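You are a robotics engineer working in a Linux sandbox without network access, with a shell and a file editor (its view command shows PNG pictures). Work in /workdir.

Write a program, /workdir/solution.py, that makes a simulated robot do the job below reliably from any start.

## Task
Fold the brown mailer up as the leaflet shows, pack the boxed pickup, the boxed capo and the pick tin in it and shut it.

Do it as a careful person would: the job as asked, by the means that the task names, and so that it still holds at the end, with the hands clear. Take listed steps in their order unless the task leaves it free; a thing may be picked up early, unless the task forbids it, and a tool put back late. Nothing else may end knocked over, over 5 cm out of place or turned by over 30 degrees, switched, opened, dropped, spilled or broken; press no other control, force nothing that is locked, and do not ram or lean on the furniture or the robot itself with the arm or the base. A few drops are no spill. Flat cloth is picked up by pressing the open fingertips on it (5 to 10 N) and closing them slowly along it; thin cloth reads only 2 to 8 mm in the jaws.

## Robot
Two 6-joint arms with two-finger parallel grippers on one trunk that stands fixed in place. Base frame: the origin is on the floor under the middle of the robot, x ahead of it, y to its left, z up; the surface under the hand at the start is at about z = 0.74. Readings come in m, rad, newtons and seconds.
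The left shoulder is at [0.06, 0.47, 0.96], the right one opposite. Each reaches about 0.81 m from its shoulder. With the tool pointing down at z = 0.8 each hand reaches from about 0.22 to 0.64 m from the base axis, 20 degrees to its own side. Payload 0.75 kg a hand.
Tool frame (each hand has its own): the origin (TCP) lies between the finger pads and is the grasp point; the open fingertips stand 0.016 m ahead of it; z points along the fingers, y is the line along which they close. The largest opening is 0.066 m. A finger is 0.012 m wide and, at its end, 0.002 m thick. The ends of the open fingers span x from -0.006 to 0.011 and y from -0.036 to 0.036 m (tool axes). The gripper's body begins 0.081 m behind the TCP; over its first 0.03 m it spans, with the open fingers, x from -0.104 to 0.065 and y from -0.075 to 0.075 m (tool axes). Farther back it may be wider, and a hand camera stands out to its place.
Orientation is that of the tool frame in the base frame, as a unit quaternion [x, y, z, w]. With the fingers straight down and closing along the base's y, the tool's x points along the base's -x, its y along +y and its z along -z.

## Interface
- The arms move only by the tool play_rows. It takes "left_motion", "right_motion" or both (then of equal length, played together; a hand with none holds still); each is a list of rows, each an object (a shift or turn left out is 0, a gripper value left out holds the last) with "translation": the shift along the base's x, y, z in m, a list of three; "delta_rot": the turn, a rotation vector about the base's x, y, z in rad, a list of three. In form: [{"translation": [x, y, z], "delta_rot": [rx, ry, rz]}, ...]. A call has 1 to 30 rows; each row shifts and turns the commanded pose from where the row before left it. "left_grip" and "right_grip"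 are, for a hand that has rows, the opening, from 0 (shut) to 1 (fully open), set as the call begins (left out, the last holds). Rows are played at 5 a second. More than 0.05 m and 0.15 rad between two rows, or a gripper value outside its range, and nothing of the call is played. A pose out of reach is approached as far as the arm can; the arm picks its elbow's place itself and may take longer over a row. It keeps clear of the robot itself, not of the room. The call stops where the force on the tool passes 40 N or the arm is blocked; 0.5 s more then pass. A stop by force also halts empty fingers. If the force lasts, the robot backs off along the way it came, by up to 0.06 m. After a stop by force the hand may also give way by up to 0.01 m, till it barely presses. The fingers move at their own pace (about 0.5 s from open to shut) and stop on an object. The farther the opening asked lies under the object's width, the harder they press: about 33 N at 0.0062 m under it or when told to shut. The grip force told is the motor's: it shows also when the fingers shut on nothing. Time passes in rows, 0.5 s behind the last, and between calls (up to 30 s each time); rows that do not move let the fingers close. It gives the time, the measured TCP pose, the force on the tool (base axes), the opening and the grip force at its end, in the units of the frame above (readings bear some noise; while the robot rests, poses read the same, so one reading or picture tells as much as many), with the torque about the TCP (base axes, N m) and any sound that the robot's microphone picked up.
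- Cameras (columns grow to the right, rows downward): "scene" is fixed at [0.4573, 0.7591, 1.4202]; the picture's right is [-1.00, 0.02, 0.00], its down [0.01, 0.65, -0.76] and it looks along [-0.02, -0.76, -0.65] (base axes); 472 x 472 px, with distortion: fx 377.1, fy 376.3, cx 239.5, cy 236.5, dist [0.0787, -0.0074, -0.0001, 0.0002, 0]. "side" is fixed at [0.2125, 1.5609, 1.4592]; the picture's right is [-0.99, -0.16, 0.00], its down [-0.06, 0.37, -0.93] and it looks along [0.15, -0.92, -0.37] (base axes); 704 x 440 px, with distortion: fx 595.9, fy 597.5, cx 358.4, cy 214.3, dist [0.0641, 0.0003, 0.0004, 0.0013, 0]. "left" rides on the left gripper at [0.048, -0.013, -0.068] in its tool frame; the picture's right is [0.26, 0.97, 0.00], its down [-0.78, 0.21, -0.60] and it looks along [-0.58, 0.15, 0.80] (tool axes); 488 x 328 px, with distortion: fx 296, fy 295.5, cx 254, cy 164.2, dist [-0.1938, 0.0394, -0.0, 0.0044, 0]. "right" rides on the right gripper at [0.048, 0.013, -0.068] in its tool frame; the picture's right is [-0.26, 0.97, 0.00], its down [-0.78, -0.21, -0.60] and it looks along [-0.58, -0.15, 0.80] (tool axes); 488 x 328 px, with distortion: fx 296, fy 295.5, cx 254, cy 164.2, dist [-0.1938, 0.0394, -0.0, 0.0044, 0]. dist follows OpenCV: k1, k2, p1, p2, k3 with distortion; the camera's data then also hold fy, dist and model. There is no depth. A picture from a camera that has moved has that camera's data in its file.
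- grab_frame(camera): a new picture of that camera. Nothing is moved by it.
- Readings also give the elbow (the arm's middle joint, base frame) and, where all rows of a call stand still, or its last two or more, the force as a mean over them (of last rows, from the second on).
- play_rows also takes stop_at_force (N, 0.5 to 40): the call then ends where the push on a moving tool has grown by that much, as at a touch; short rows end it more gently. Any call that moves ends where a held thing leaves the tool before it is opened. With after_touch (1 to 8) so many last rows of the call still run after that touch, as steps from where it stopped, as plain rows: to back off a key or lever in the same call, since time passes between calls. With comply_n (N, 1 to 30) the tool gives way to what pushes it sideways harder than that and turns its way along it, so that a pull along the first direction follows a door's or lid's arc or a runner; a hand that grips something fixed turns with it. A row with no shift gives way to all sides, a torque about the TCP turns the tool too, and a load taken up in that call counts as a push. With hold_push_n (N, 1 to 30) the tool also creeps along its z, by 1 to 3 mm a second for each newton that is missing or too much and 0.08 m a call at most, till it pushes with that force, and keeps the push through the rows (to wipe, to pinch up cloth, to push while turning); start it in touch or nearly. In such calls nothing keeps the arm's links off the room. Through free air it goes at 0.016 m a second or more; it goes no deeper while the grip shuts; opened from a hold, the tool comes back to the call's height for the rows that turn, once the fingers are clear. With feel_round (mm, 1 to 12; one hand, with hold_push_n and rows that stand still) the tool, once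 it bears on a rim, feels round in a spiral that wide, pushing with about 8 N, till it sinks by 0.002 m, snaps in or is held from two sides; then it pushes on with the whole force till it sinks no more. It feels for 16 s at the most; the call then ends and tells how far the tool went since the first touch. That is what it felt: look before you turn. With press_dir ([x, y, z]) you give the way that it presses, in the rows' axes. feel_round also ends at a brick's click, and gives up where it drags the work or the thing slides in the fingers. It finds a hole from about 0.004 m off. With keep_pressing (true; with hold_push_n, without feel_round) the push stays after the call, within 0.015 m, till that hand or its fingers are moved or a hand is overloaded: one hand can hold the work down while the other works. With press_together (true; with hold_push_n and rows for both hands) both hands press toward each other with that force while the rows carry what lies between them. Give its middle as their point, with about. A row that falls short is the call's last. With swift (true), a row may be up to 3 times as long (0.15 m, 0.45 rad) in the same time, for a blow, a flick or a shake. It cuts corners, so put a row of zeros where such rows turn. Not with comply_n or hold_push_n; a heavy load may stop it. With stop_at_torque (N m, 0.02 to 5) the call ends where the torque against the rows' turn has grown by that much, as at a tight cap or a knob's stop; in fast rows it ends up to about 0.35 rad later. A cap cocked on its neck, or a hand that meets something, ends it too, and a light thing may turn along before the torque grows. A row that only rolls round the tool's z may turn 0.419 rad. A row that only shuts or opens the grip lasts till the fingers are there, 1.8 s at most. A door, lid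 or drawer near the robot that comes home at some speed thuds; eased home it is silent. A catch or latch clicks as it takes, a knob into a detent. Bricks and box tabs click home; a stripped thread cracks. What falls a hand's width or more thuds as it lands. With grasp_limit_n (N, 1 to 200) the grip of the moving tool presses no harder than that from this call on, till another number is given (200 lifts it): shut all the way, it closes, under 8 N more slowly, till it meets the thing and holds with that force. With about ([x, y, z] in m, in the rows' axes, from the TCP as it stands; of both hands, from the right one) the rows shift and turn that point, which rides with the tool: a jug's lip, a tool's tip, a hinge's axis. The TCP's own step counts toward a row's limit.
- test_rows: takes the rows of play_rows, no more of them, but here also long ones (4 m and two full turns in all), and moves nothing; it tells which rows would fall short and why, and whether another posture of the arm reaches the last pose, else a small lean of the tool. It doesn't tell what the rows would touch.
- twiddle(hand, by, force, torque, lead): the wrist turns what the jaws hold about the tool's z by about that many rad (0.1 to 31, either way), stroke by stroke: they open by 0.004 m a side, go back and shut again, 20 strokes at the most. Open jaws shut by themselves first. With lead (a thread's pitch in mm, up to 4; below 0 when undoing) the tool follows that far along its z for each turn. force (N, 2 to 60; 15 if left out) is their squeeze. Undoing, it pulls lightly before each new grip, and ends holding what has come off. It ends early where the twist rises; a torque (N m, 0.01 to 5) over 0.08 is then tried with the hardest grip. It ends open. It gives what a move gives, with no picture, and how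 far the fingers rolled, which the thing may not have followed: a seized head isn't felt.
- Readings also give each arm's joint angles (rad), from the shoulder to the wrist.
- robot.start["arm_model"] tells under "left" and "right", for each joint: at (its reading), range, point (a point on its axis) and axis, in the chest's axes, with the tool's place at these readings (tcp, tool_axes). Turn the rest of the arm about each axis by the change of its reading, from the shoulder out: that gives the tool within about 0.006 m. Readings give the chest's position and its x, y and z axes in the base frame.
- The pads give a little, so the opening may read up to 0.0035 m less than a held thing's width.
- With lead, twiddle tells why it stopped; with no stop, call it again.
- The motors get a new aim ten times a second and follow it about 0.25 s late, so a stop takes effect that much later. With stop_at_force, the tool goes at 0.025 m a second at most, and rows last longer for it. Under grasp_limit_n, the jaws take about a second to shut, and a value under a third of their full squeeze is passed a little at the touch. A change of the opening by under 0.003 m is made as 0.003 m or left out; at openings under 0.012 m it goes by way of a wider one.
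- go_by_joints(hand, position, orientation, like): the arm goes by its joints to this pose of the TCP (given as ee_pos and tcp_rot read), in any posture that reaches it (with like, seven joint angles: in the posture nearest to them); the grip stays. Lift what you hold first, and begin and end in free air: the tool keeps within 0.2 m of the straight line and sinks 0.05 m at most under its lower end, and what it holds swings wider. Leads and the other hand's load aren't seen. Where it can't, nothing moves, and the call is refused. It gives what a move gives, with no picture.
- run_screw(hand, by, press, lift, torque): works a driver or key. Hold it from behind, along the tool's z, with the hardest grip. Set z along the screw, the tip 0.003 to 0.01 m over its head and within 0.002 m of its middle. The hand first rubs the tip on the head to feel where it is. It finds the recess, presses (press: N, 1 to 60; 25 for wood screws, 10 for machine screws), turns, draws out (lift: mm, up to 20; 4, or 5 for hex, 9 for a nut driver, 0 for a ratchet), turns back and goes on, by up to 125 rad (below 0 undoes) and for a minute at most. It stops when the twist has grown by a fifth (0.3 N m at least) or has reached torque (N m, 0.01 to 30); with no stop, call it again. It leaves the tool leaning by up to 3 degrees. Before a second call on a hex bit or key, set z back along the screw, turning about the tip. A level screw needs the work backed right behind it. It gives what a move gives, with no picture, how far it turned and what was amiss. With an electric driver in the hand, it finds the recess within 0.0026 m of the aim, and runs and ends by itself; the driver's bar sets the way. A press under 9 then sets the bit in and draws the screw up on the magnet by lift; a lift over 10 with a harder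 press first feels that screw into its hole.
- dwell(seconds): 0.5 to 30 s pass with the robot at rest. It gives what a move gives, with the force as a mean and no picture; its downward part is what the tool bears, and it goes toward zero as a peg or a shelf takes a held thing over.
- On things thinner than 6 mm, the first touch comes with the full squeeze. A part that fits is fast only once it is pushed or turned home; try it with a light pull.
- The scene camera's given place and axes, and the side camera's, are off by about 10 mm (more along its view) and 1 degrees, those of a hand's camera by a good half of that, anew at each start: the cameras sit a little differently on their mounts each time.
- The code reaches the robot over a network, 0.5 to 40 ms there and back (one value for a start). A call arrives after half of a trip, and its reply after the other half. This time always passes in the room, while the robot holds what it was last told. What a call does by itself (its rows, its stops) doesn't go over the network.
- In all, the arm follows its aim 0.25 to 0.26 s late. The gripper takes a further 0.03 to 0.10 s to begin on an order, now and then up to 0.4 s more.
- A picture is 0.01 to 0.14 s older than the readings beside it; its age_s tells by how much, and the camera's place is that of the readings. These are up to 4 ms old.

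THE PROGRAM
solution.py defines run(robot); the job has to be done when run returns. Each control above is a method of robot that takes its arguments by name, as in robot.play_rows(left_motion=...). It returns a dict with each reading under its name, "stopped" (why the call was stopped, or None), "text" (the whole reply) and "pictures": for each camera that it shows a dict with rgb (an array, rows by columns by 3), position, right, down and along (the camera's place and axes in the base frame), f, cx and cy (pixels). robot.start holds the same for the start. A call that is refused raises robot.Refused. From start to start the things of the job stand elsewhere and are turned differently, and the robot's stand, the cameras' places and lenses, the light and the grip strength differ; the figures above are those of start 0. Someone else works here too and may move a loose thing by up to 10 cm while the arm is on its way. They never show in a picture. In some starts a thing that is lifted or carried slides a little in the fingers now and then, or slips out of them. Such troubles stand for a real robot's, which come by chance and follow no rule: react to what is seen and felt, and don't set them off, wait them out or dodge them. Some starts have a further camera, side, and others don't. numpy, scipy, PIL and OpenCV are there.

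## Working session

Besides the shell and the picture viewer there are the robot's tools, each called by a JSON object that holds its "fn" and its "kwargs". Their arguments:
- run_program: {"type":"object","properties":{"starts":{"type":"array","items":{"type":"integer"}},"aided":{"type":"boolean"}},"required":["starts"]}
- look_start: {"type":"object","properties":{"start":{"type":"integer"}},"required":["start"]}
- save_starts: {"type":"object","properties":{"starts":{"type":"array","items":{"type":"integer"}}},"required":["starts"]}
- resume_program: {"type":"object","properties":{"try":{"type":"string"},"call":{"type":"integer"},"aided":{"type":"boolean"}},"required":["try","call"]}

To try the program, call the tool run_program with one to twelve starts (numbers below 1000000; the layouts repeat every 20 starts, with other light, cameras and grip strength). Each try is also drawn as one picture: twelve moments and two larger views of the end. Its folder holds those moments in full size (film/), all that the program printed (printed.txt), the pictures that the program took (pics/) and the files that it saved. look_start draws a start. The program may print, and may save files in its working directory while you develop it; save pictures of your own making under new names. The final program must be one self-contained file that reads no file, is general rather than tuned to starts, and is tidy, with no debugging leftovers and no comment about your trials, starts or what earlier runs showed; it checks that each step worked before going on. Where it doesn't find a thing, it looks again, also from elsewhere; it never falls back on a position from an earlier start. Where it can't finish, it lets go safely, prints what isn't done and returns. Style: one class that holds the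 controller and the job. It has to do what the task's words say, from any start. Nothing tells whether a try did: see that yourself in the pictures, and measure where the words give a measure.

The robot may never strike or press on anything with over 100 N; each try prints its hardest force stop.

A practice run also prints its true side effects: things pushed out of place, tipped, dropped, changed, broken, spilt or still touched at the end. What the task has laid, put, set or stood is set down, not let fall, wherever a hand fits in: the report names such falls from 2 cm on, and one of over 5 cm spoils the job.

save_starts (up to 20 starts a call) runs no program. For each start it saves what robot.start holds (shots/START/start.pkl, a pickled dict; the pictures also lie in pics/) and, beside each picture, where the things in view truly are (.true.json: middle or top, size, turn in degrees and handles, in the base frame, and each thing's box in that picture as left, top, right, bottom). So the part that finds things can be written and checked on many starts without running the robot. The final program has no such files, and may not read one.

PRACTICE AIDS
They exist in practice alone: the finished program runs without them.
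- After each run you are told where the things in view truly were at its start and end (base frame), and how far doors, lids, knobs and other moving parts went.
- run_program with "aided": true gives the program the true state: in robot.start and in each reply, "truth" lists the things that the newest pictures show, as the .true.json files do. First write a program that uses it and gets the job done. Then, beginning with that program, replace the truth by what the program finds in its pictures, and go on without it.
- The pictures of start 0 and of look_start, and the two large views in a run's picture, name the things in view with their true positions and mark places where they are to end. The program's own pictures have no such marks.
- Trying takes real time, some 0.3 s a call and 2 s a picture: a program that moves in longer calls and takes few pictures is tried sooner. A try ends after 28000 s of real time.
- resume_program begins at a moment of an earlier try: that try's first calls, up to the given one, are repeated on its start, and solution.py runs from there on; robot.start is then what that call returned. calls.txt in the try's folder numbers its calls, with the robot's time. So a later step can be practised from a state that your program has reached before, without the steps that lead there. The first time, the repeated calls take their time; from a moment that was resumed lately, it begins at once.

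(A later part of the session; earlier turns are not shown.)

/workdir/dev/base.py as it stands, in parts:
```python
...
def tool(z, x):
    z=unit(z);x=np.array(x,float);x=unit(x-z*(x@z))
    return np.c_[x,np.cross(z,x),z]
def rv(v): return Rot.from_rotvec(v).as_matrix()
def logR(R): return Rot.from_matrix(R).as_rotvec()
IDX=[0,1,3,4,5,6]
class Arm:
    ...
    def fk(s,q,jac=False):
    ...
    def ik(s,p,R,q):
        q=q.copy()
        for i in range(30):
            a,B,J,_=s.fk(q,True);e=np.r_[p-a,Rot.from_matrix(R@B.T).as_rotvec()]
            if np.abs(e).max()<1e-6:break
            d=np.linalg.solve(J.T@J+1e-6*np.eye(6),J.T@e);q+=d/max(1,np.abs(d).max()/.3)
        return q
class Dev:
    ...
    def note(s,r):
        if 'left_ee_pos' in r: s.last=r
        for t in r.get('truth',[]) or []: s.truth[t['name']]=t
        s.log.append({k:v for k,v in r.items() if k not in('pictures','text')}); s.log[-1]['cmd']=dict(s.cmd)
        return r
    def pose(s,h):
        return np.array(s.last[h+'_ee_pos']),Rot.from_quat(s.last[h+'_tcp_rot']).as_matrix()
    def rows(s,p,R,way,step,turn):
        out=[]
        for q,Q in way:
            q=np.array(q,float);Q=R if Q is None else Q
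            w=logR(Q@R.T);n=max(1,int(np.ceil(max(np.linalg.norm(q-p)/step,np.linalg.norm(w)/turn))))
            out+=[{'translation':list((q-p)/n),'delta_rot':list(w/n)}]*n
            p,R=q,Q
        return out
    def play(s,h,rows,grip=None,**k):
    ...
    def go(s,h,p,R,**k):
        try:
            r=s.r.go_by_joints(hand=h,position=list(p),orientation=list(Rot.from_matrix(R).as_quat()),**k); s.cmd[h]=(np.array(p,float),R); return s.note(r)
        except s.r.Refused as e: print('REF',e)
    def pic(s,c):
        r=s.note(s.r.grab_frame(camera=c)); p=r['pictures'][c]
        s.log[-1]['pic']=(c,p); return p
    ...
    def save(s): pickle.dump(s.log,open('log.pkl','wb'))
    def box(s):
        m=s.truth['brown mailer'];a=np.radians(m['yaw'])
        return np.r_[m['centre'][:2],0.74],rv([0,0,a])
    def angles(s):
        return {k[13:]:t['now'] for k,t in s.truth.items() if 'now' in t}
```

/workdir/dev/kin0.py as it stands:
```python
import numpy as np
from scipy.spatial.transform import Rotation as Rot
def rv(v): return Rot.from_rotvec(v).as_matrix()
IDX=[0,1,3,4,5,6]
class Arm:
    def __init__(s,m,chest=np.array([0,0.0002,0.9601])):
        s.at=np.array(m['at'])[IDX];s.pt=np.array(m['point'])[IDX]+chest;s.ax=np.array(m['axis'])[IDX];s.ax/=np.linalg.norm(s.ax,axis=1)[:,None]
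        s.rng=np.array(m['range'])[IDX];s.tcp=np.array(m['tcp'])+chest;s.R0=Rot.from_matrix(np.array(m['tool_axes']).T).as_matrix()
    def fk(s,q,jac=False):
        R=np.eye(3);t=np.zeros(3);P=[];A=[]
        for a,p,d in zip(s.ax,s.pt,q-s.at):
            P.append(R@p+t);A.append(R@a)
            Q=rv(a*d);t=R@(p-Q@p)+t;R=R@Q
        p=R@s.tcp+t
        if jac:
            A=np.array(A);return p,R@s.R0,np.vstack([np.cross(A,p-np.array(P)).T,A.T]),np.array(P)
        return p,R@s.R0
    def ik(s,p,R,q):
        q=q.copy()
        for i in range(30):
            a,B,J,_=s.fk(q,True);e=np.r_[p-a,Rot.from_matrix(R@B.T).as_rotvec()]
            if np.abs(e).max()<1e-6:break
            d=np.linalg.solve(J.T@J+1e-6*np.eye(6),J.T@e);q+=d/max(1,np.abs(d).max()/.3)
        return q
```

View /workdir/start0/pics/000_scene.png

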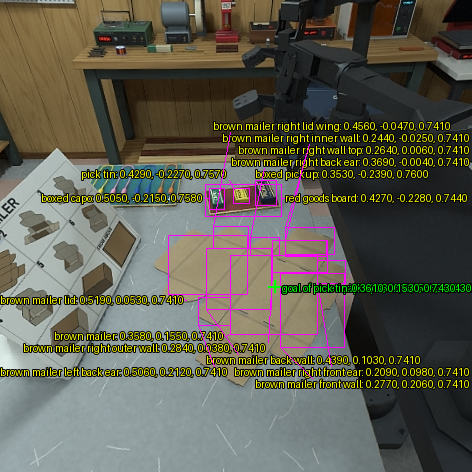

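```bash
cd /workdir && cat tmp/fr4.py && python3 tmp/fr4.py | head -60; cat dev/e5.py
```

```text
import sys;sys.path.insert(0,'dev')
from kin0 import *;import pickle,glob
np.set_printoptions(precision=1,suppress=True,linewidth=200)
for run in sorted(glob.glob('runs/009*')):
 L=pickle.load(open(f'{run}/log.pkl','rb'))
 for h in ['left','right']:
  A=Arm(L[0]['arm_model'][h]);S=[l for l in L if 'k' in l];E=[]
  for l in S:
    qm=A.ik(np.array(l[h+'_ee_pos']),Rot.from_quat(l[h+'_tcp_rot']).as_matrix(),l['qc'][h]);E.append((l['qc'][h]-qm)*1000)
  E=np.array(E).reshape(16,15,6);s=np.array([l['s'] for l in S[::15]]);Q=np.array([l['qc'][h] for l in S[::15]])
  if h=='left' and run[-2:]=='33':
    for k in (0,1):print(E[k].T.round(0).astype(int))
  up=E[:,[1,2,13,14]].mean(1);dn=E[:,7:10].mean(1);b=(up-dn)/2*s;c=(up+dn)/2
  print(run,h,'b',b.mean(0),b.std(0),'c',c.mean(0),c.std(0))
  G=[]
  for q in Q:
    t,T,J,P=A.fk(q,True);g=lambda c,j:np.cross(J[3:,j],c-P[j])[2]
    G.append([[1,g(t-.1*T[:,2],j),g(P[3],j)*(j<3)] for j in range(6)])
  G=np.array(G)
  for j in (1,2,3,4):
    x=np.linalg.lstsq(G[:,j],c[:,j],rcond=1e-3)[0];y=np.linalg.lstsq(G[:,j,:2],b[:,j],rcond=1e-3)[0];print('  ',j,x,'res',(c[:,j]-G[:,j]@x).std().round(1),'b',y,(b[:,j]-G[:,j,:2]@y).std().round(1))
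[[  1  -3   1  -1  -2   0  -6  -6  -3  -4   1   3   5   5   5]
 [-33 -31 -32 -21 -11  -4  -6  -2  -5  -2 -12 -23 -26 -23 -23]
 [  2   2   6  -7 -13 -14 -16 -19 -12 -16  -7   3   0   0  -3]
 [  9  15   3 -12  -8 -10   3   8  -2   1   3  -3  -1   0   1]
 [  0  -2  -4   7   3   7   5   8  -2   2  -1  -8  -1  -3   2]
 [-13 -19  -6  12   9  10  -3  -6   4  -4  -5   3   0  -4   0]]
[[ -4  -3  -2   3   4   3   1   4   5   2  -6  -6  -2  -2  -4]
 [-23 -27 -26 -15  -5  -6  -3  -4  -5  -5 -16 -26 -35 -31 -27]
 [ -6  -1   2  -9 -18 -13 -19 -15 -13 -14  -3   2   4   1   0]
 [  4   1   3  -1  -6  -5   2  -5  -6  -7   5   3   4   0   4]
 [ 12   3   4  -6   1  -6   0   3  -3  -4   6   7   2   5   6]
 [  2   3   5  -2  -2  -3  -3  -2   0  -3  -4   2   8   6   0]]
runs/009_start33 left b [ 3.1 12.3  7.7  3.   2.8  2.4] [0.8 1.8 0.8 1.5 1.  2.5] c [ -1.2 -17.5  -4.9   1.6   0.3  -1.8] [1.3 2.8 2.4 3.5 2.3 3.5]
   1 [-4.1 11.4 29.9] res 1.5 b [  0.6 -29.1] 0.6
   2 [ 15.7  94.3 -21.7] res 1.7 b [7.7 0.3] 0.8
   3 [ 1.1 25.2  0. ] res 3.5 b [  3.3 -17.9] 1.5
   4 [-0.1 46.4  0. ] res 1.9 b [2.7 5.3] 1.0
runs/009_start33 right b [ 2.9 12.8  6.8  2.5  3.4  3.5] [0.8 1.7 1.1 1.3 1.2 2.2] c [  1.5 -17.5  -7.1   1.8   0.5  -0.8] [1.  3.8 2.6 3.5 2.3 2.4]
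   1 [ 8.  39.7 25. ] res 1.5 b [ -0.4 -30.6] 0.4
   2 [-28.  -57.3 -36.6] res 2.3 b [7.7 3.5] 1.1
   3 [ 0.3 86.6  0. ] res 2.4 b [ 2.3 11.1] 1.3
   4 [ 0.4 25.7  0. ] res 2.3 b [3.4 0.3] 1.2
runs/009_start4 left b [ 2.  12.2  7.1  2.2  3.4  2.3] [1.  2.4 1.5 3.2 1.1 2.9] c [ -1.4 -17.6  -4.    1.4  -0.8  -1.5] [1.5 2.5 1.7 2.9 2.3 3.1]
   1 [-3.  29.1  9.6] res 1.0 b [ -3.  -38.1] 0.8
   2 [  8.4  62.  -22.3] res 1.4 b [ 6.3 -3.2] 1.5
   3 [-0.3 87.5  0. ] res 2.4 b [ 2.  12.5] 3.2
   4 [-1.3 65.7  0. ] res 1.3 b [ 3.4 -6.3] 1.1
runs/009_start4 right b [ 3.2 13.1  7.7  2.9  4.3  3.1] [0.7 1.9 1.6 2.  1.5 2.3] c [  0.9 -17.3  -7.2   2.    0.3  -1.2] [0.8 4.4 3.  3.8 2.3 3.3]
   1 [ 7.5 16.9 52.7] res 2.3 b [  0.1 -30.1] 1.0
   2 [-29.8 -54.4 -51.9] res 2.7 b [  0.6 -27. ] 1.6
   3 [ 0.5 83.7  0. ] res 2.8 b [ 3.  -4.1] 2.0
   4 [ 0.  61.9  0. ] res 1.9 b [ 4.3 -8.1] 1.5
def main(d):
    rng=np.random.default_rng(1)
    D0=tool([0,0,-1],[-1,0,0])
    d.go('left',[0.33,0.3,0.95],D0);d.go('right',[0.33,-0.3,0.95],D0)
    def both(rows):
        n=max(len(r) for r in rows.values());z={'translation':[0,0,0],'delta_rot':[0,0,0]}
        for h in rows:
            rows[h]=rows[h]+[z]*(n-len(rows[h]));p,R=d.cmd[h]
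            for w in rows[h]: p=p+w['translation'];R=rv(w['delta_rot'])@R
            d.cmd[h]=(p,R)
        r=d.note(d.r.play_rows(left_motion=rows['left'],right_motion=rows['right']))
        if r['stopped']:print(r['stopped'])
    for k in range(16):
        Q={};rows={}
        for h,sg in(('left',1),('right',-1)):
            while 1:
                p=np.array([rng.uniform(.3,.52),sg*rng.uniform(.1,.32),rng.uniform(.83,.9)])
                R=rv([rng.uniform(-.9,.1)*sg,rng.uniform(-.6,.2),0])@rv([0,0,rng.uniform(-1.2,1.2)])@D0
                A=d.arm[h];q=A.ik(p,R,np.array(d.last[h+'_joint angles'])[IDX])
                if np.linalg.norm(A.fk(q)[0]-p)<1e-3 and q[2]>0.3 and .4<q[4]<2.1 and abs(q[5])<2.9:break
            Q[h]=q;rows[h]=d.rows(*d.cmd[h],[(p,R)],.03,.12)
        both(rows)
        s=np.array([1,1,-1,1,1,1])*rng.choice([-1,1],6);s[2]=-s[1]
        for u in (.04,.045,.05,.04,.03,.02,.01,.005,0,-.005,.005,.015,.025,.03,.035):
            both({h:d.rows(*d.cmd[h],[d.arm[h].fk(Q[h]+s*u)],.03,.12) for h in Q});d.log[-1].update(k=k,u=u,s=s,qc={h:Q[h]+s*u for h in Q})
```

```bash
cd /workdir && cat > dev/ctl.py <<'EOF'
TIP=np.array([0.0025,0,0.016])
STIFF=np.array([75,265,227,14,37,14.])
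BIAS={'left':np.array([-1.2,0,1,1,0,-1.3])/1e3,'right':np.array([1.2,0,-1,1,0,-1.3])/1e3}
Z={'translation':[0,0,0],'delta_rot':[0,0,0]}
class Ctl(Dev):
    def setup(s,dq):
        s.dq={h:np.radians(v) for h,v in dq.items()};s.bias={h:BIAS[h].copy() for h in dq};s.push={h:np.zeros(3) for h in dq};s.off={h:TIP for h in dq};s.side={};s.goal={};s.ref={}
        for h,sg in(('left',1),('right',-1)):
            s.go(h,[0.33,0.3*sg,0.95],tool([0,0,-1],[-1,0,0]));s.sync(h)
    def sync(s,h):
        q=s.q(h);s.push[h]=np.zeros(3);sag,band,_=s.model(h,q);s.goal[h]=s.tip(h);s.ref[h]=q
        s.side[h]=np.clip((s.arm[h].ik(*s.cmd[h],q)-q-sag)/band,-1,1)
    def q(s,h): return s.arm[h].ik(*s.pose(h),np.array(s.last[h+'_joint angles'])[IDX])
    def tip(s,h):
        p,R=s.arm[h].fk(s.q(h)+s.dq[h]);return p+R@s.off[h],R
    def use(s,h,off):
        p,R=s.goal[h];s.goal[h]=(p+R@(off-s.off[h]),R);s.off[h]=np.array(off)
    def model(s,h,q):
        t,T,J,P=s.arm[h].fk(q,True);g=np.cross(J[3:].T,t-.1*T[:,2]-P)[:,2]
        return g*np.array([0,.042,.021,.07,.055,0])+s.bias[h],np.array([.0028,.03*abs(g[1]),.0073,.0027,.0034,.003]),np.cross(J[3:].T,t+T@s.off[h]-P)
    def plan(s,h,way,step,turn,least=1):
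        tip=s.off[h];A=s.arm[h];p,R=s.goal[h];f=s.push[h];q=s.q(h);c=s.cmd[h];rows=[];side=s.side[h].copy();ref=s.ref[h]
        for w in way:
            a,B,F=(list(w)+[None]*2)[:3]
            a=p if a is None else np.array(a,float);B=R if B is None else B;F=f if F is None else np.array(F,float)
            w=logR(B@R.T);n=max(least,int(np.ceil(max(np.linalg.norm(a-p)/step,np.linalg.norm(w)/turn,np.linalg.norm(F-f)/3))))
            for u in np.arange(1,n+1)/n:
                T=rv(w*u)@R;t=p+u*(a-p)-T@tip
                qn=A.ik(t,T,q+s.dq[h])
                if np.linalg.norm(A.fk(qn)[0]-t)>1e-3 or (qn<A.rng[:,0]).any() or (qn>A.rng[:,1]).any():raise Exception(f'UNREACH {h} {t} {qn}')
                q=qn-s.dq[h];sag,band,Jt=s.model(h,q);new=q+Jt@(f+u*(F-f))/STIFF
                side=np.clip(side+(new-ref)/0.0012,-1,1);ref=new
                cn=A.fk(ref+sag+band*side)
                rows.append({'translation':list(cn[0]-c[0]),'delta_rot':list(logR(cn[1]@c[1].T))});c=cn
            p,R,f=a,B,F
        s.side[h]=side;s.goal[h]=(p,R);s.push[h]=f;s.ref[h]=ref
        return rows
    def mv(s,h,way,grip=None,step=0.025,turn=0.1,fix=0,least=1,**k):
        r=s.play(h,s.plan(h,way,step,turn,least),grip,**k)
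        if r['stopped']:s.sync(h)
        for i in range(fix):
            if np.linalg.norm(s.tip(h)[0]-s.goal[h][0])<0.001:break
            q=s.q(h);e=s.ref[h]-q;sag,band,_=s.model(h,q)
            seen=s.arm[h].ik(*s.cmd[h],q)-q-sag
            s.side[h]=np.where(abs(e)>.0015,np.sign(e),s.side[h])
            s.bias[h]+=np.where(np.sign(e)==np.sign(seen),0.6*np.clip(seen-band*s.side[h],-.005,.005)*(abs(seen)>band),0)
            r=s.play(h,s.plan(h,[s.goal[h]],step,turn))
        return r
    def both(s,wl,wr,step=0.02,turn=0.1,least=1,**k):
        a=s.plan('left',wl,step,turn,least);b=s.plan('right',wr,step,turn,least)
        n=max(len(a),len(b));a+=[Z]*(n-len(a));b+=[Z]*(n-len(b))
        for i in range(0,n,30):
            for h,rows in(('left',a),('right',b)):
                p,R=s.cmd[h]
                for w in rows[i:i+30]: p=p+w['translation'];R=rv(w['delta_rot'])@R
                s.cmd[h]=(p,R)
            r=s.note(s.r.play_rows(left_motion=a[i:i+30],right_motion=b[i:i+30],**k))
            if r['stopped']:print('STOP',r['stopped'])
    def st(s,h,tag=''):
        o,M=s.box();p=s.tip(h)[0]
        print(tag,h[0],(M.T@(p-o)*1000).round(1),'err',(M.T@(p-s.goal[h][0])*1000).round(1),'F',(M.T@s.last[h+'_contact_force']).round(0))
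    def look(s,tag,*cams):
        seen={}
        for c in cams:
            s.pic(c);s.log[-1]['tag']=tag
            for t in s.log[-1].get('truth',[]):
                if 'now' in t:seen[''.join(w[0] for w in t['name'].split()[2:])]=t['now']
        m=s.truth['brown mailer']
        print(tag,m['centre'],m['yaw'],m['tilt'],' '.join(f'{k}={v:.0f}' for k,v in seen.items() if abs(v)>.5))
DQ33={'left':[.5,.3,-.4,-2.1,.5,.7],'right':[.3,0,-.1,-1.4,1.4,.6]}
def press(d,h,f,z):
    p,R=d.goal[h];p=np.r_[p[:2],z-.002];d.mv(h,[(p,R)],step=.003)
    for i in range(6):
        if d.tip(h)[0][2]-p[2]>.0018:break
        p=p-[0,0,.0015];d.mv(h,[(p,R)],step=.003)
    d.mv(h,[(np.r_[p[:2],d.tip(h)[0][2]],R,[0,0,-f])])
def unpress(d,h,up=.03):
    d.mv(h,[(None,None,[0,0,0]),(d.goal[h][0]+[0,0,up],None)],step=.01)
def run(robot):
    global D
    D=Ctl(robot)
    try: main(D)
    finally: D.save()
EOF
cat > dev/e6.py <<'EOF'
def main(d):
    d.setup(DQ33)
    o,M=d.box();W=lambda *p:o+M@(np.array(p)/1000);T=lambda z,x:M@tool(z,x)
    d.mv('left',[(W(-100,0,60),T([0,0,-1],[0,-1,0])),(W(-100,0,12),None)],grip=0,fix=1)
    press(d,'left',6,.743);d.st('left')
    d.mv('left',[(d.goal['left'][0]+[.06,.04,0],rv([0,0,-.38])@d.goal['left'][1])],step=.005,turn=.03);d.st('left')
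    unpress(d,'left');d.mv('left',[([.33,.3,.85],None)]);d.look('up','scene')
    o,M=d.box()
    Rr=T([-.5,0,-1],[-1,0,0])
    d.mv('right',[(W(60,0,60),Rr),(W(60,0,12),Rr)],grip=0,fix=1)
    press(d,'right',8,.743);d.st('right');d.look('hold','scene');o,M=d.box()
    Rl=T([.2,0,-1],[0,-1,0])
    d.use('left',TIP+[0,-0.034*np.sign(Rl[2,1]),0])
    d.mv('left',[(W(-251,0,80),Rl),(W(-251,0,10),Rl)],grip=1,fix=3);d.st('left')
    press(d,'left',2,.74);d.st('left');d.look('down','left')
    z=d.goal['left'][0][2]*1000-740
    d.mv('left',[(W(-245.5,0,z),None,M@[4,0,-1])],step=.002);d.st('left');d.look('in','left')
    d.mv('left',[(None,None,M@[3,0,0])]);d.st('left')
    for a in (8,20,40,60):
        a_=np.radians(a)
        d.mv('left',[(W(-180-65.5*np.cos(a_),0,z+65.5*np.sin(a_)),None,M@[3*np.cos(a_),0,-3*np.sin(a_)])],step=.003);d.st('left',a);d.look(a,'left')
    d.look('top','side')
    d.mv('left',[(None,None,[0,0,0]),(W(-180-90*np.cos(a_),0,90*np.sin(a_)),Rl),(W(-260,0,90),Rl)],step=.005);d.look('free','left','scene')
    d.note(d.r.dwell(seconds=10));d.look('10s','left','side')
EOF
cat > mk.sh <<'EOF'
cat dev/base.py dev/ctl.py dev/$1.py > solution.py
EOF
sh mk.sh e6
```

```text
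(no output)
```

{"fn": "run_program", "kwargs": {"starts": [33], "aided": true}}

```text
start 33: the program ran to its end; ended at 53 s after 39 calls; force stops 0; side effects: order box is still touched; picture: runs/010_start33/film.png
truly, at the start (base frame, m): brown mailer middle [0.318, 0.037, 0.741], turned -68.0 degrees; boxed pickup middle [0.357, -0.29, 0.76], turned -87.0 degrees; brown mailer inside top [0.321, 0.038, 0.743], turned -68.0 degrees; boxed capo middle [0.511, -0.283, 0.758], turned -87.0 degrees; pick tin middle [0.434, -0.286, 0.757], turned -87.0 degrees; brown mailer back wall middle [0.407, 0.073, 0.741], turned to -0.0 degrees (shut 90.0, open 0.0); brown mailer front wall middle [0.229, 0.001, 0.741], turned to 0.0 degrees (shut 90.0, open 0.0); brown mailer right outer wall middle [0.369, -0.091, 0.741], turned to 0.0 degrees (shut 90.0, open 0.0); brown mailer right back ear middle [0.453, -0.046, 0.741], turned to 0.0 degrees (shut 90.0, open 0.0); brown mailer left back ear middle [0.358, 0.19, 0.741], turned to 0.0 degrees (shut 90.0, open 0.0); brown mailer left outer wall middle [0.266, 0.165, 0.741], turned to 0.0 degrees (shut 90.0, open 0.0); brown mailer lid middle [0.495, 0.108, 0.741], turned to -0.0 degrees (shut 90.0, open 0.0); brown mailer right wall top middle [0.383, -0.126, 0.741], turned to 0.0 degrees (shut 90.0, open 0.0); brown mailer right front ear middle [0.277, -0.117, 0.741], turned to -0.0 degrees (shut 90.0, open 0.0); red goods board middle [0.432, -0.287, 0.744], turned -87.0 degrees; brown mailer left front ear middle [0.182, 0.12, 0.741], turned to -0.0 degrees (shut 90.0, open 0.0)
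truly, at the end (base frame, m): brown mailer middle [0.346, 0.062, 0.741], turned -81.0 degrees; boxed pickup middle [0.357, -0.29, 0.76], turned -87.0 degrees; boxed capo middle [0.511, -0.283, 0.758], turned -87.0 degrees; pick tin middle [0.434, -0.286, 0.757], turned -87.0 degrees; brown mailer right outer wall middle [0.368, -0.074, 0.741], turned to 0.0 degrees (shut 90.0, open 0.0); brown mailer left inner wall middle [0.313, 0.271, 0.751], turned to 13.8 degrees (shut 90.0, open 0.0); brown mailer right wall top middle [0.374, -0.111, 0.741], turned to 0.0 degrees (shut 90.0, open 0.0); brown mailer right back ear middle [0.46, -0.049, 0.742], turned to 0.0 degrees (shut 90.0, open 0.0); brown mailer right front ear middle [0.273, -0.078, 0.742], turned to 0.0 degrees (shut 90.0, open 0.0); brown mailer back wall middle [0.441, 0.077, 0.741], turned to 0.0 degrees (shut 90.0, open 0.0); brown mailer front wall middle [0.252, 0.047, 0.742], turned to 0.0 degrees (shut 90.0, open 0.0); brown mailer left wall top middle [0.319, 0.236, 0.742], turned to 2.4 degrees (shut 90.0, open 0.0); brown mailer left outer wall middle [0.325, 0.199, 0.741], turned to -0.0 degrees (shut 90.0, open 0.0); brown mailer right inner wall middle [0.38, -0.148, 0.742], turned to -0.0 degrees (shut 90.0, open 0.0); brown mailer left back ear middle [0.42, 0.203, 0.742], turned to 0.0 degrees (shut 90.0, open 0.0); brown mailer left front ear middle [0.233, 0.173, 0.742], turned to 0.0 degrees (shut 90.0, open 0.0)
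truly, parts that move: brown mailer back wall turns from 90 (shut) to 0 (open) degrees: -0 at the start, -0 to -0 on the way, 0 at the end; brown mailer front wall turns from 90 (shut) to 0 (open) degrees: 0 at the start, 0 to 0 on the way, 0 at the end; brown mailer right outer wall turns from 90 (shut) to 0 (open) degrees: 0 at the start, 0 to 0 on the way, 0 at the end; brown mailer right back ear turns from 90 (shut) to 0 (open) degrees: 0 at the start, 0 to 0 on the way, 0 at the end; brown mailer left back ear turns from 90 (shut) to 0 (open) degrees: 0 at the start, 0 to 0 on the way, 0 at the end; brown mailer left outer wall turns from 90 (shut) to 0 (open) degrees: 0 at the start, 0 to 3.1 on the way, -0 at the end; brown mailer lid turns from 90 (shut) to 0 (open) degrees: -0 at the start, -0 to -0 on the way, -0 at the end; brown mailer right wall top turns from 90 (shut) to 0 (open) degrees: 0 at the start, 0 to 0 on the way, 0 at the end
 l [-98.8   1.2   4.4] err [0.8 0.3 0. ] F [ 1. -1.  9.]
 l [-101.5    3.3    4. ] err [ 4.6 -9.  -0.4] F [-6. -8. 11.]
up [0.346, 0.064, 0.742] -81.0 0 
 r [60.1 -0.9  6.3] err [-0.7  0.3 -0.1] F [-7.  7. 10.]
hold [0.347, 0.065, 0.741] -81.0 0 
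 l [-251.1   -0.4    9.1] err [-0.1 -0.4 -0.9] F [-1. -1. -9.]
 l [-250.4   -0.1    0.5] err [ 0.5 -1.1  0.1] F [ 4.  4. -6.]
down [0.346, 0.065, 0.741] -81.0 0 
 l [-246.9    0.3    0.9] err [ 0.4 -1.   0.5] F [-11.  -4.   8.]
in [0.346, 0.063, 0.741] -81.0 0 
 l [-246.6    0.7    0.9] err [ 0.7 -0.6  0.4] F [-7. -5.  1.]
8 l [-246.4    0.5    8.8] err [ 0.3 -0.8 -0.8] F [-4.  1. -8.]
8 [0.346, 0.063, 0.741] -81.0 0 liw=1 lwt=1 low=2
20 l [-244.7    0.5   21.2] err [-1.4 -0.8 -1.7] F [-6. -0. -9.]
20 [0.346, 0.063, 0.741] -81.0 0 liw=5 lwt=5 low=3
40 l [-235.2    0.4   40.5] err [-3.2 -0.9 -2. ] F [-7. -2. -7.]
40 [0.346, 0.063, 0.741] -81.0 0 liw=17 lwt=17
60 l [-220.6    0.6   57. ] err [-5.  -0.9 -0.1] F [-10.  -2.   0.]
60 [0.346, 0.062, 0.741] -81.0 0 liw=38 lwt=16
top [0.346, 0.062, 0.741] -81.0 0 liw=38 lwt=16
free [0.346, 0.062, 0.741] -81.0 0 liw=14 lwt=2
10s [0.346, 0.062, 0.741] -81.0 0 liw=14 lwt=2
```

```bash
cd /workdir && python3 dev/sheet.py 010 2,3,6,7,8,9,10,12; tail -5 runs/010*/calls.txt
```

```text
13
35 42.4 s grab_frame
36 42.4 s grab_frame
37 52.9 s dwell
38 52.9 s grab_frame
39 53.0 s grab_frame
```

View /workdir/tmp/a.png

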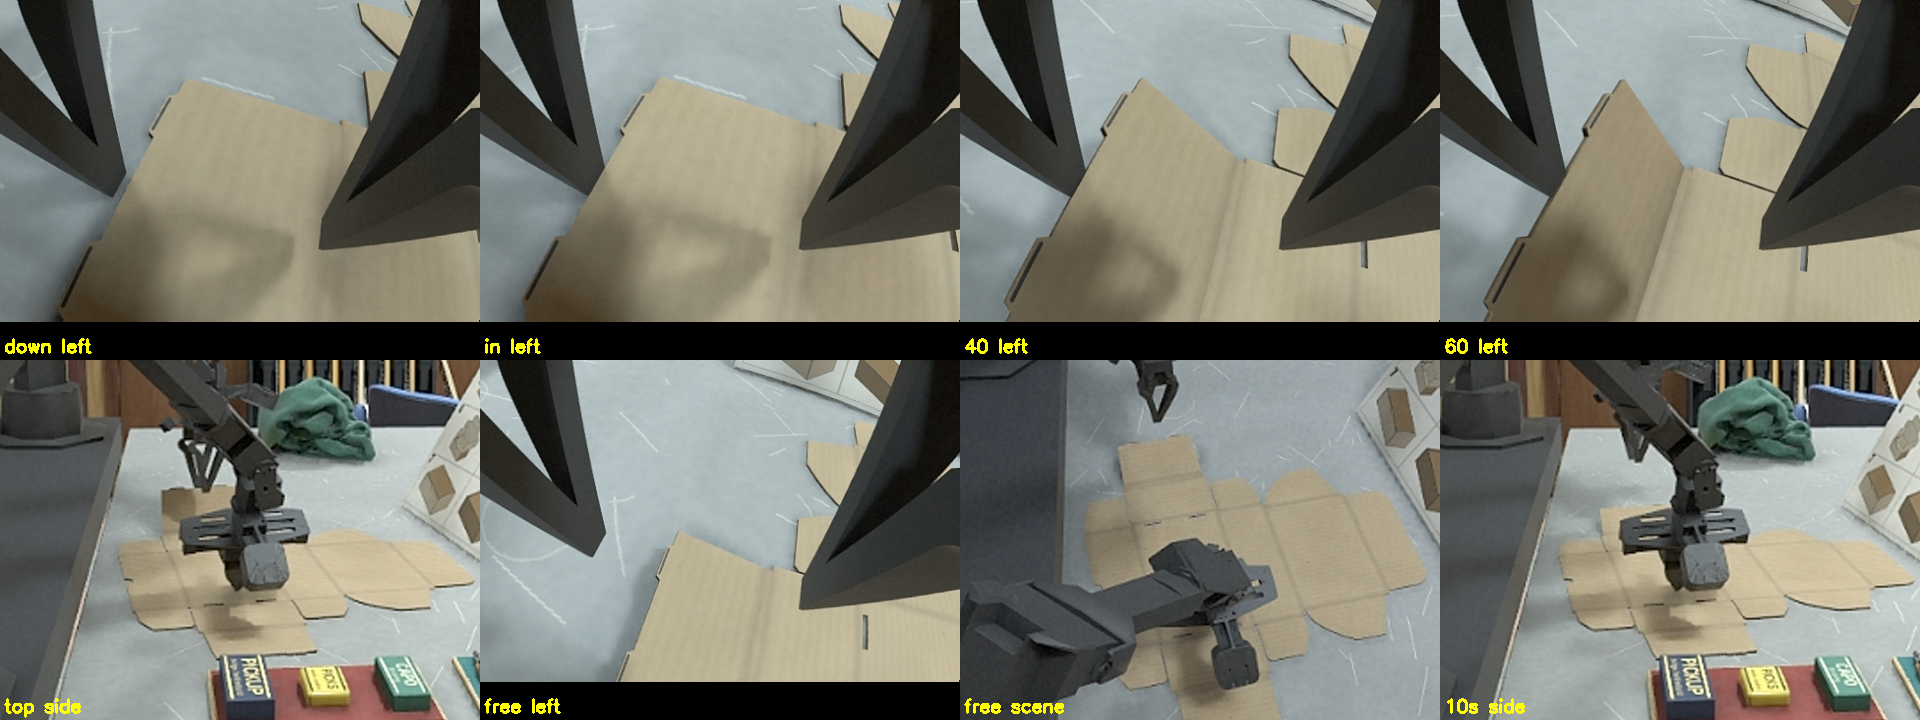

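```bash
cd /workdir && cat > dev/e7.py <<'EOF'
def main(d):
    d.setup(DQ33)
    o,M=d.box();W=lambda *p:o+M@(np.array(p)/1000);T=lambda z,x:M@tool(z,x)
    Rr=T([-.5,0,-1],[-1,0,0])
    d.mv('right',[(W(60,0,60),Rr),(W(60,0,12),Rr)],grip=0,fix=1)
    press(d,'right',8,.743);d.st('right');d.look('hold','scene');o,M=d.box()
    Rl=T([.25,0,-1],[0,-1,0])
    d.use('left',TIP+[0,-0.034*np.sign(Rl[2,1]),0])
    d.mv('left',[(W(-166,91,80),Rl),(W(-166,91,10),Rl)],grip=1,fix=3);d.st('left')
    press(d,'left',2,.74);d.st('left')
    z=d.goal['left'][0][2]*1000-740
    d.mv('left',[(W(-159,91,z),None,M@[4,0,-1])],step=.002);d.st('left')
    def P(a,r,t=0):
        a=np.radians(a);return W(-100-r*np.cos(a)-t*np.sin(a),91,1.5+r*np.sin(a)-t*np.cos(a))
    F=lambda a,f:M@[f*np.cos(np.radians(a)),0,-f*np.sin(np.radians(a))]
    d.mv('left',[(P(a,59,1),None,F(a,3)) for a in(0,10,20,30,40,50)]+[(P(60,55,2),None,F(0,0)),(P(70,45,2),)],step=.004);d.st('left');d.look(70,'left')
    for top in (90,110,130,150,165,178):
        d.mv('left',[(P(a,42,2),) for a in np.linspace(70,top,8)],step=.006);d.st('left');d.look(top,'left')
        d.mv('left',[(P(a,42,2),) for a in np.linspace(top,75,8)]+[(P(50,80),)],step=.01);d.look('free','left')
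        d.mv('left',[(P(70,42,2),)],step=.01)
    d.mv('left',[(P(50,80),)],step=.01)
    d.note(d.r.dwell(seconds=30));d.look('30s','left')
EOF
sh mk.sh e7
```

```text
(no output)
```

{"fn": "run_program", "kwargs": {"starts": [33], "aided": true}}

```text
start 33: the program ran to its end; ended at 105 s after 49 calls; force stops 0; side effects: order box is still touched; picture: runs/011_start33/film.png
truly, at the start (base frame, m): brown mailer middle [0.318, 0.037, 0.741], turned -68.0 degrees; boxed pickup middle [0.357, -0.29, 0.76], turned -87.0 degrees; brown mailer inside top [0.321, 0.038, 0.743], turned -68.0 degrees; boxed capo middle [0.511, -0.283, 0.758], turned -87.0 degrees; pick tin middle [0.434, -0.286, 0.757], turned -87.0 degrees; brown mailer back wall middle [0.407, 0.073, 0.741], turned to -0.0 degrees (shut 90.0, open 0.0); brown mailer front wall middle [0.229, 0.001, 0.741], turned to 0.0 degrees (shut 90.0, open 0.0); brown mailer right outer wall middle [0.369, -0.091, 0.741], turned to 0.0 degrees (shut 90.0, open 0.0); brown mailer right back ear middle [0.453, -0.046, 0.741], turned to 0.0 degrees (shut 90.0, open 0.0); brown mailer left back ear middle [0.358, 0.19, 0.741], turned to 0.0 degrees (shut 90.0, open 0.0); brown mailer left outer wall middle [0.266, 0.165, 0.741], turned to 0.0 degrees (shut 90.0, open 0.0); brown mailer lid middle [0.495, 0.108, 0.741], turned to -0.0 degrees (shut 90.0, open 0.0); brown mailer right wall top middle [0.383, -0.126, 0.741], turned to 0.0 degrees (shut 90.0, open 0.0); brown mailer right front ear middle [0.277, -0.117, 0.741], turned to -0.0 degrees (shut 90.0, open 0.0); red goods board middle [0.432, -0.287, 0.744], turned -87.0 degrees; brown mailer left front ear middle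 [0.182, 0.12, 0.741], turned to -0.0 degrees (shut 90.0, open 0.0)
truly, at the end (base frame, m): brown mailer middle [0.318, 0.034, 0.741], turned -69.0 degrees; boxed pickup middle [0.357, -0.29, 0.76], turned -87.0 degrees; brown mailer inside top [0.322, 0.036, 0.743], turned -69.0 degrees; boxed capo middle [0.511, -0.283, 0.758], turned -87.0 degrees; pick tin middle [0.434, -0.286, 0.757], turned -87.0 degrees; brown mailer right outer wall middle [0.369, -0.094, 0.741], turned to 0.0 degrees (shut 90.0, open 0.0); brown mailer left back ear middle [0.359, 0.188, 0.742], turned to 0.2 degrees (shut 90.0, open 0.0); brown mailer right back ear middle [0.453, -0.05, 0.742], turned to 0.0 degrees (shut 90.0, open 0.0); brown mailer right wall top middle [0.382, -0.129, 0.741], turned to 0.0 degrees (shut 90.0, open 0.0); brown mailer back wall middle [0.408, 0.07, 0.741], turned to 0.0 degrees (shut 90.0, open 0.0); brown mailer right front ear middle [0.277, -0.119, 0.742], turned to -0.0 degrees (shut 90.0, open 0.0); brown mailer front wall middle [0.229, -0.001, 0.742], turned to 0.0 degrees (shut 90.0, open 0.0); brown mailer left outer wall middle [0.268, 0.163, 0.741], turned to -0.0 degrees (shut 90.0, open 0.0); brown mailer left lid wing middle [0.453, 0.214, 0.742], turned to 0.0 degrees (shut 90.0, open 0.0); brown mailer left wall top middle [0.254, 0.198, 0.741], turned to 0.0 degrees (shut 90.0, open 0.0); brown mailer right inner wall middle [0.396, -0.164, 0.741], turned to -0.0 degrees (shut 90.0, open 0.0)
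truly, parts that move: brown mailer back wall turns from 90 (shut) to 0 (open) degrees: -0 at the start, -0 to -0 on the way, 0 at the end; brown mailer front wall turns from 90 (shut) to 0 (open) degrees: 0 at the start, 0 to 0 on the way, 0 at the end; brown mailer right outer wall turns from 90 (shut) to 0 (open) degrees: 0 at the start, 0 to 0 on the way, 0 at the end; brown mailer right back ear turns from 90 (shut) to 0 (open) degrees: 0 at the start, 0 to 0 on the way, 0 at the end; brown mailer left back ear turns from 90 (shut) to 0 (open) degrees: 0 at the start, 0 to 0.2 on the way, 0.2 at the end; brown mailer left outer wall turns from 90 (shut) to 0 (open) degrees: 0 at the start, 0 to 0 on the way, -0 at the end; brown mailer lid turns from 90 (shut) to 0 (open) degrees: -0 at the start, -0 to -0 on the way, -0 at the end; brown mailer right wall top turns from 90 (shut) to 0 (open) degrees: 0 at the start, 0 to 0 on the way, 0 at the end
 r [58.9  1.9  6. ] err [-0.2  1.5 -0.3] F [-3.  2. 13.]
hold [0.318, 0.036, 0.741] -68.0 0 
 l [-166.3   89.9    9.6] err [-0.3 -1.1 -0.4] F [-1. -1. -8.]
 l [-165.    89.6    1. ] err [ 1.  -1.4 -0.1] F [ 8.  4. -5.]
 l [-156.7   90.3    1.6] err [ 3.2 -1.1  0.6] F [-13.  -5.   4.]
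 l [-119.2   90.5   43.9] err [-1.  -0.8  0.8] F [-10.  -4.   2.]
70 [0.318, 0.035, 0.741] -68.0 0 
 l [-103.3   90.1   43. ] err [-0.3 -1.3 -0.5] F [-9. -4.  2.]
90 [0.318, 0.035, 0.741] -68.0 0 
free [0.318, 0.035, 0.741] -68.0 0 
 l [-89.3  89.   42.5] err [-0.9 -2.4  0.9] F [-10.  -5.   2.]
110 [0.318, 0.035, 0.741] -68.0 0 
free [0.318, 0.035, 0.741] -68.0 0 
 l [-76.8  90.1  34.5] err [-1.3 -1.3 -0.4] F [-11.  -4.   2.]
130 [0.318, 0.035, 0.741] -68.0 0 
free [0.318, 0.035, 0.741] -68.0 0 
 l [-67.4  90.4  24.2] err [-1.9 -1.  -0.1] F [-10.  -3.   4.]
150 [0.318, 0.035, 0.741] -68.0 0 
free [0.318, 0.035, 0.741] -68.0 0 
 l [-63.5  89.6  14.9] err [-2.6 -1.8  0.6] F [-10.  -4.   4.]
165 [0.318, 0.035, 0.741] -68.0 0 
free [0.318, 0.035, 0.741] -69.0 0 
 l [-62.   88.6   6.4] err [-1.4 -1.7  1.4] F [-8. -3.  4.]
178 [0.318, 0.035, 0.741] -69.0 0 
free [0.318, 0.035, 0.741] -69.0 0 
30s [0.318, 0.034, 0.741] -69.0 0
```

```bash
cd /workdir && python3 dev/sheet.py 011 0,1,12,13; ls runs/011*/film
```

```text
15
00_0s.png
01_7s.png
02_10s.png
03_24s.png
04_29s.png
05_36s.png
06_41s.png
07_50s.png
08_58s.png
09_72s.png
10_104s.png
11_105s.png
```

View /workdir/tmp/a.png

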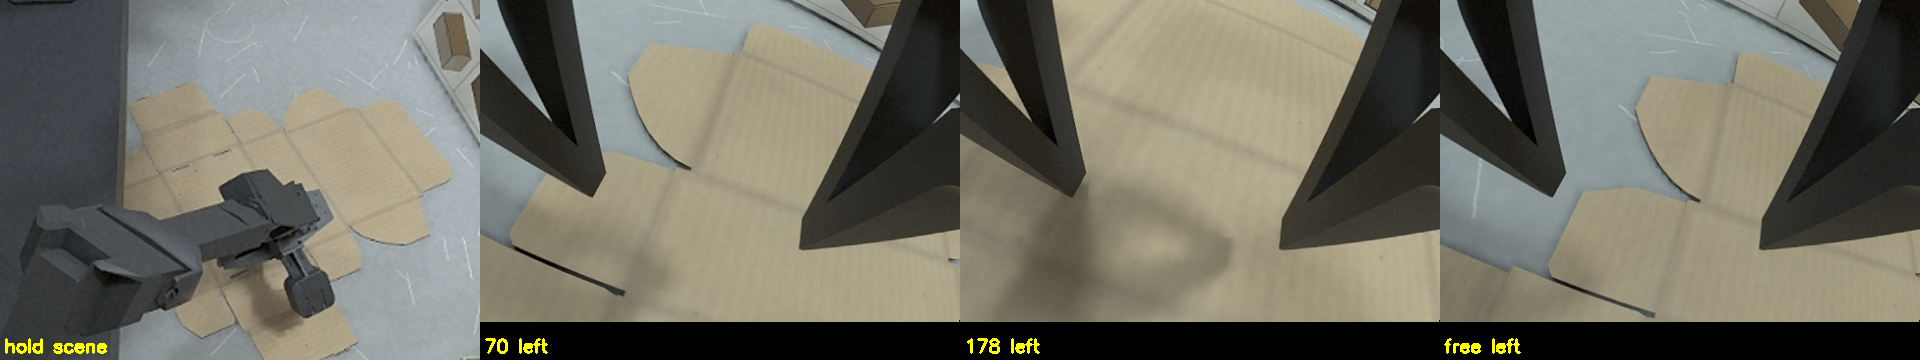

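```bash
cd /workdir && cat > dev/e7.py <<'EOF'
def main(d):
    d.setup(DQ33)
    o,M=d.box();W=lambda *p:o+M@(np.array(p)/1000);T=lambda z,x:M@tool(z,x)
    Rr=T([-.5,0,-1],[-1,0,0])
    d.mv('right',[(W(60,0,60),Rr),(W(60,0,12),Rr)],grip=0,fix=1)
    press(d,'right',8,.743);d.look('hold','scene');o,M=d.box()
    L=lambda:(M.T@(d.tip('left')[0]-o)*1000)[[0,2]].round(1)
    for tilt in (.25,.12,.5):
      for fx,fz in ((4,1),(4,3),(7,3),(2,1)):
        Rl=T([tilt,0,-1],[0,-1,0])
        d.use('left',TIP+[0,-0.034*np.sign(Rl[2,1]),0])
        d.mv('left',[(W(-168,91,30),Rl),(W(-168,91,8),Rl)],grip=1,fix=1)
        press(d,'left',2,.74);a=L()
        z=d.goal['left'][0][2]*1000-740
        d.mv('left',[(W(-159,91,z),None,M@[fx,0,-fz])],step=.002);b=L();d.pic('left');d.log[-1]['tag']=f'in {tilt} {fx} {fz}'
        d.mv('left',[(W(-159,91,z+1),None,M@[fx,0,0])],step=.002);c=L()
        d.mv('left',[(W(-158,91,z+11),)],step=.003);e=L();d.pic('left');d.log[-1]['tag']='up'
        print(tilt,fx,fz,a,b,c,e,d.angles()['left back ear'],d.truth['brown mailer left back ear']['centre'])
        d.mv('left',[(W(-170,91,z+12),None,[0,0,0])],step=.005);o,M=d.box()
EOF
sh mk.sh e7
```

```text
(no output)
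```

{"fn": "run_program", "kwargs": {"starts": [33], "aided": true}}

```text
start 33: the program ran to its end; ended at 116 s after 127 calls; force stops 1, the hardest at 40 N; side effects: order box is still touched; picture: runs/012_start33/film.png
truly, at the start (base frame, m): brown mailer middle [0.318, 0.037, 0.741], turned -68.0 degrees; boxed pickup middle [0.357, -0.29, 0.76], turned -87.0 degrees; brown mailer inside top [0.321, 0.038, 0.743], turned -68.0 degrees; boxed capo middle [0.511, -0.283, 0.758], turned -87.0 degrees; pick tin middle [0.434, -0.286, 0.757], turned -87.0 degrees; brown mailer back wall middle [0.407, 0.073, 0.741], turned to -0.0 degrees (shut 90.0, open 0.0); brown mailer front wall middle [0.229, 0.001, 0.741], turned to 0.0 degrees (shut 90.0, open 0.0); brown mailer right outer wall middle [0.369, -0.091, 0.741], turned to 0.0 degrees (shut 90.0, open 0.0); brown mailer right back ear middle [0.453, -0.046, 0.741], turned to 0.0 degrees (shut 90.0, open 0.0); brown mailer left back ear middle [0.358, 0.19, 0.741], turned to 0.0 degrees (shut 90.0, open 0.0); brown mailer left outer wall middle [0.266, 0.165, 0.741], turned to 0.0 degrees (shut 90.0, open 0.0); brown mailer lid middle [0.495, 0.108, 0.741], turned to -0.0 degrees (shut 90.0, open 0.0); brown mailer right wall top middle [0.383, -0.126, 0.741], turned to 0.0 degrees (shut 90.0, open 0.0); brown mailer right front ear middle [0.277, -0.117, 0.741], turned to -0.0 degrees (shut 90.0, open 0.0); red goods board middle [0.432, -0.287, 0.744], turned -87.0 degrees; brown mailer left front ear middle [0.182, 0.12, 0.741], turned to -0.0 degrees (shut 90.0, open 0.0)
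truly, at the end (base frame, m): brown mailer middle [0.346, 0.012, 0.741], turned -79.0 degrees; boxed pickup middle [0.356, -0.306, 0.76], turned -83.0 degrees; brown mailer inside top [0.35, 0.013, 0.743], turned -79.0 degrees; boxed capo middle [0.509, -0.287, 0.758], turned -83.0 degrees; pick tin middle [0.433, -0.296, 0.757], turned -83.0 degrees; brown mailer left back ear middle [0.414, 0.155, 0.742], turned to 0.3 degrees (shut 90.0, open 0.0); brown mailer right outer wall middle [0.373, -0.123, 0.742], turned to 0.0 degrees (shut 90.0, open 0.0); brown mailer left outer wall middle [0.319, 0.147, 0.741], turned to -0.0 degrees (shut 90.0, open 0.0); brown mailer left wall top middle [0.312, 0.184, 0.741], turned to 0.0 degrees (shut 90.0, open 0.0); brown mailer front wall middle [0.252, -0.007, 0.742], turned to 0.0 degrees (shut 90.0, open 0.0); brown mailer back wall middle [0.441, 0.031, 0.742], turned to 0.0 degrees (shut 90.0, open 0.0); brown mailer left lid wing middle [0.511, 0.165, 0.742], turned to 0.0 degrees (shut 90.0, open 0.0); brown mailer left inner wall middle [0.305, 0.221, 0.742], turned to 0.0 degrees (shut 90.0, open 0.0); brown mailer right front ear middle [0.278, -0.132, 0.742], turned to 0.0 degrees (shut 90.0, open 0.0); brown mailer right back ear middle [0.464, -0.095, 0.742], turned to 0.0 degrees (shut 90.0, open 0.0); brown mailer right wall top middle [0.38, -0.161, 0.742], turned to -0.0 degrees (shut 90.0, open 0.0)
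truly, parts that move: brown mailer back wall turns from 90 (shut) to 0 (open) degrees: -0 at the start, -0 to -0 on the way, 0 at the end; brown mailer front wall turns from 90 (shut) to 0 (open) degrees: 0 at the start, 0 to 0 on the way, 0 at the end; brown mailer right outer wall turns from 90 (shut) to 0 (open) degrees: 0 at the start, 0 to 0 on the way, 0 at the end; brown mailer right back ear turns from 90 (shut) to 0 (open) degrees: 0 at the start, 0 to 0 on the way, 0 at the end; brown mailer left back ear turns from 90 (shut) to 0 (open) degrees: 0 at the start, 0 to 8.9 on the way, 0.3 at the end; brown mailer left outer wall turns from 90 (shut) to 0 (open) degrees: 0 at the start, 0 to 0 on the way, -0 at the end; brown mailer lid turns from 90 (shut) to 0 (open) degrees: -0 at the start, -0 to -0 on the way, -0 at the end; brown mailer right wall top turns from 90 (shut) to 0 (open) degrees: 0 at the start, 0 to 0 on the way, -0 at the end
hold [0.319, 0.038, 0.741] -68.0 0 
0.25 4 1 [-169.4    0.9] [-156.8    1.2] [-156.6    1.6] [-155.8   10. ] 8.9 [0.359, 0.19, 0.746]
0.25 4 3 [-166.7    0.9] [-164.     0.9] [-155.1    3.4] [-154.3   10.6] 6.9 [0.362, 0.188, 0.745]
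0.25 7 3 [-167.6    1. ] [-157.6    1.2] [-155.1    2.1] [-154.4    9.6] 8.5 [0.365, 0.186, 0.746]
0.25 2 1 [-166.1    1. ] [-164.2    1.1] [-158.1    1.9] [-154.1   11.3] 1.3 [0.365, 0.186, 0.742]
0.12 4 1 [-164.8    0.6] [-159.2    0.8] [-158.3    1.3] [-157.5    8. ] 8.2 [0.367, 0.185, 0.745]
0.12 4 3 [-165.1    0.8] [-161.6    0.9] [-157.5    2. ] [-157.1    8.2] 6.9 [0.367, 0.185, 0.745]
STOP left stopped in row 5 (left hand): the force on the tool passed its limit at 40 N (the readings
0.12 7 3 [-165.4    0.8] [-157.6    1. ] [-138.6    9.9] [-136.7   19.8] 1.1 [0.373, 0.176, 0.742]
0.12 2 1 [-167.6    1.2] [-153.2    3.4] [-151.4    5.9] [-149.8   15.3] 0.8 [0.387, 0.174, 0.742]
0.5 4 1 [-167.5    1.7] [-153.     3.7] [-150.8    5.1] [-149.    16.5] 0.2 [0.398, 0.172, 0.742]
0.5 4 3 [-168.1    1.4] [-156.5    1.6] [-154.7    3.9] [-149.2   16.1] 0.4 [0.402, 0.168, 0.742]
0.5 7 3 [-166.1    1.5] [-146.4    3.8] [-143.7    7.4] [-142.1   17.8] 1.1 [0.412, 0.157, 0.742]
0.5 2 1 [-168.     1.4] [-156.6    2. ] [-156.3    2.5] [-152.8   13.8] 0.3 [0.414, 0.155, 0.742]
```

```bash
cd /workdir && cat > dev/e7.py <<'EOF'
def main(d):
    d.setup(DQ33)
    o,M=d.box();W=lambda *p:o+M@(np.array(p)/1000);T=lambda z,x:M@tool(z,x)
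    Rr=T([-.7,.3,-1],[-1,0,0])
    d.mv('right',[(W(70,91,60),Rr),(W(70,91,12),Rr)],grip=0,fix=1)
    press(d,'right',8,.743);d.st('right');d.look('hold','scene');o,M=d.box()
    Rl=T([.22,0,-1],[0,-1,0])
    d.use('left',TIP+[0,-0.034*np.sign(Rl[2,1]),0])
    d.mv('left',[(W(-168,91,80),Rl),(W(-168,91,10),Rl)],grip=1,fix=3);d.st('left')
    press(d,'left',2,.74);d.st('left')
    z=d.goal['left'][0][2]*1000-740
    d.mv('left',[(W(-159,91,z),None,M@[4,0,-1])],step=.002);d.st('left')
    def P(a,r,t=0):
        a=np.radians(a);return W(-100-r*np.cos(a)-t*np.sin(a),91,1.5+r*np.sin(a)-t*np.cos(a))
    F=lambda a,f:M@[f*np.cos(np.radians(a)),0,-f*np.sin(np.radians(a))]
    d.mv('left',[(P(a,59,1),None,F(a,4)) for a in(3,10,20)],step=.004);d.st('left');d.look(20,'left')
    d.mv('left',[(P(a,59,1),None,F(a,3)) for a in(30,40,50)],step=.004);d.st('left');d.look(50,'left')
    d.mv('left',[(P(60,55,2),None,F(0,0)),(P(70,45,2),)],step=.004);d.st('left');d.look(70,'left')
    for top in (90,110,130,150,165,178):
        d.mv('left',[(P(a,42,2),) for a in np.linspace(70,top,8)],step=.006);d.look(top,'left')
        d.mv('left',[(P(a,42,2),) for a in np.linspace(top,75,8)]+[(P(50,80),)],step=.01);d.look('free','left')
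        d.mv('left',[(P(40,75),),(P(40,50),),(P(70,42,2),)],step=.01)
    d.mv('left',[(P(50,80),)],step=.01)
    d.note(d.r.dwell(seconds=30));d.look('30s','left')
EOF
sh mk.sh e7
```

```text
(no output)
```

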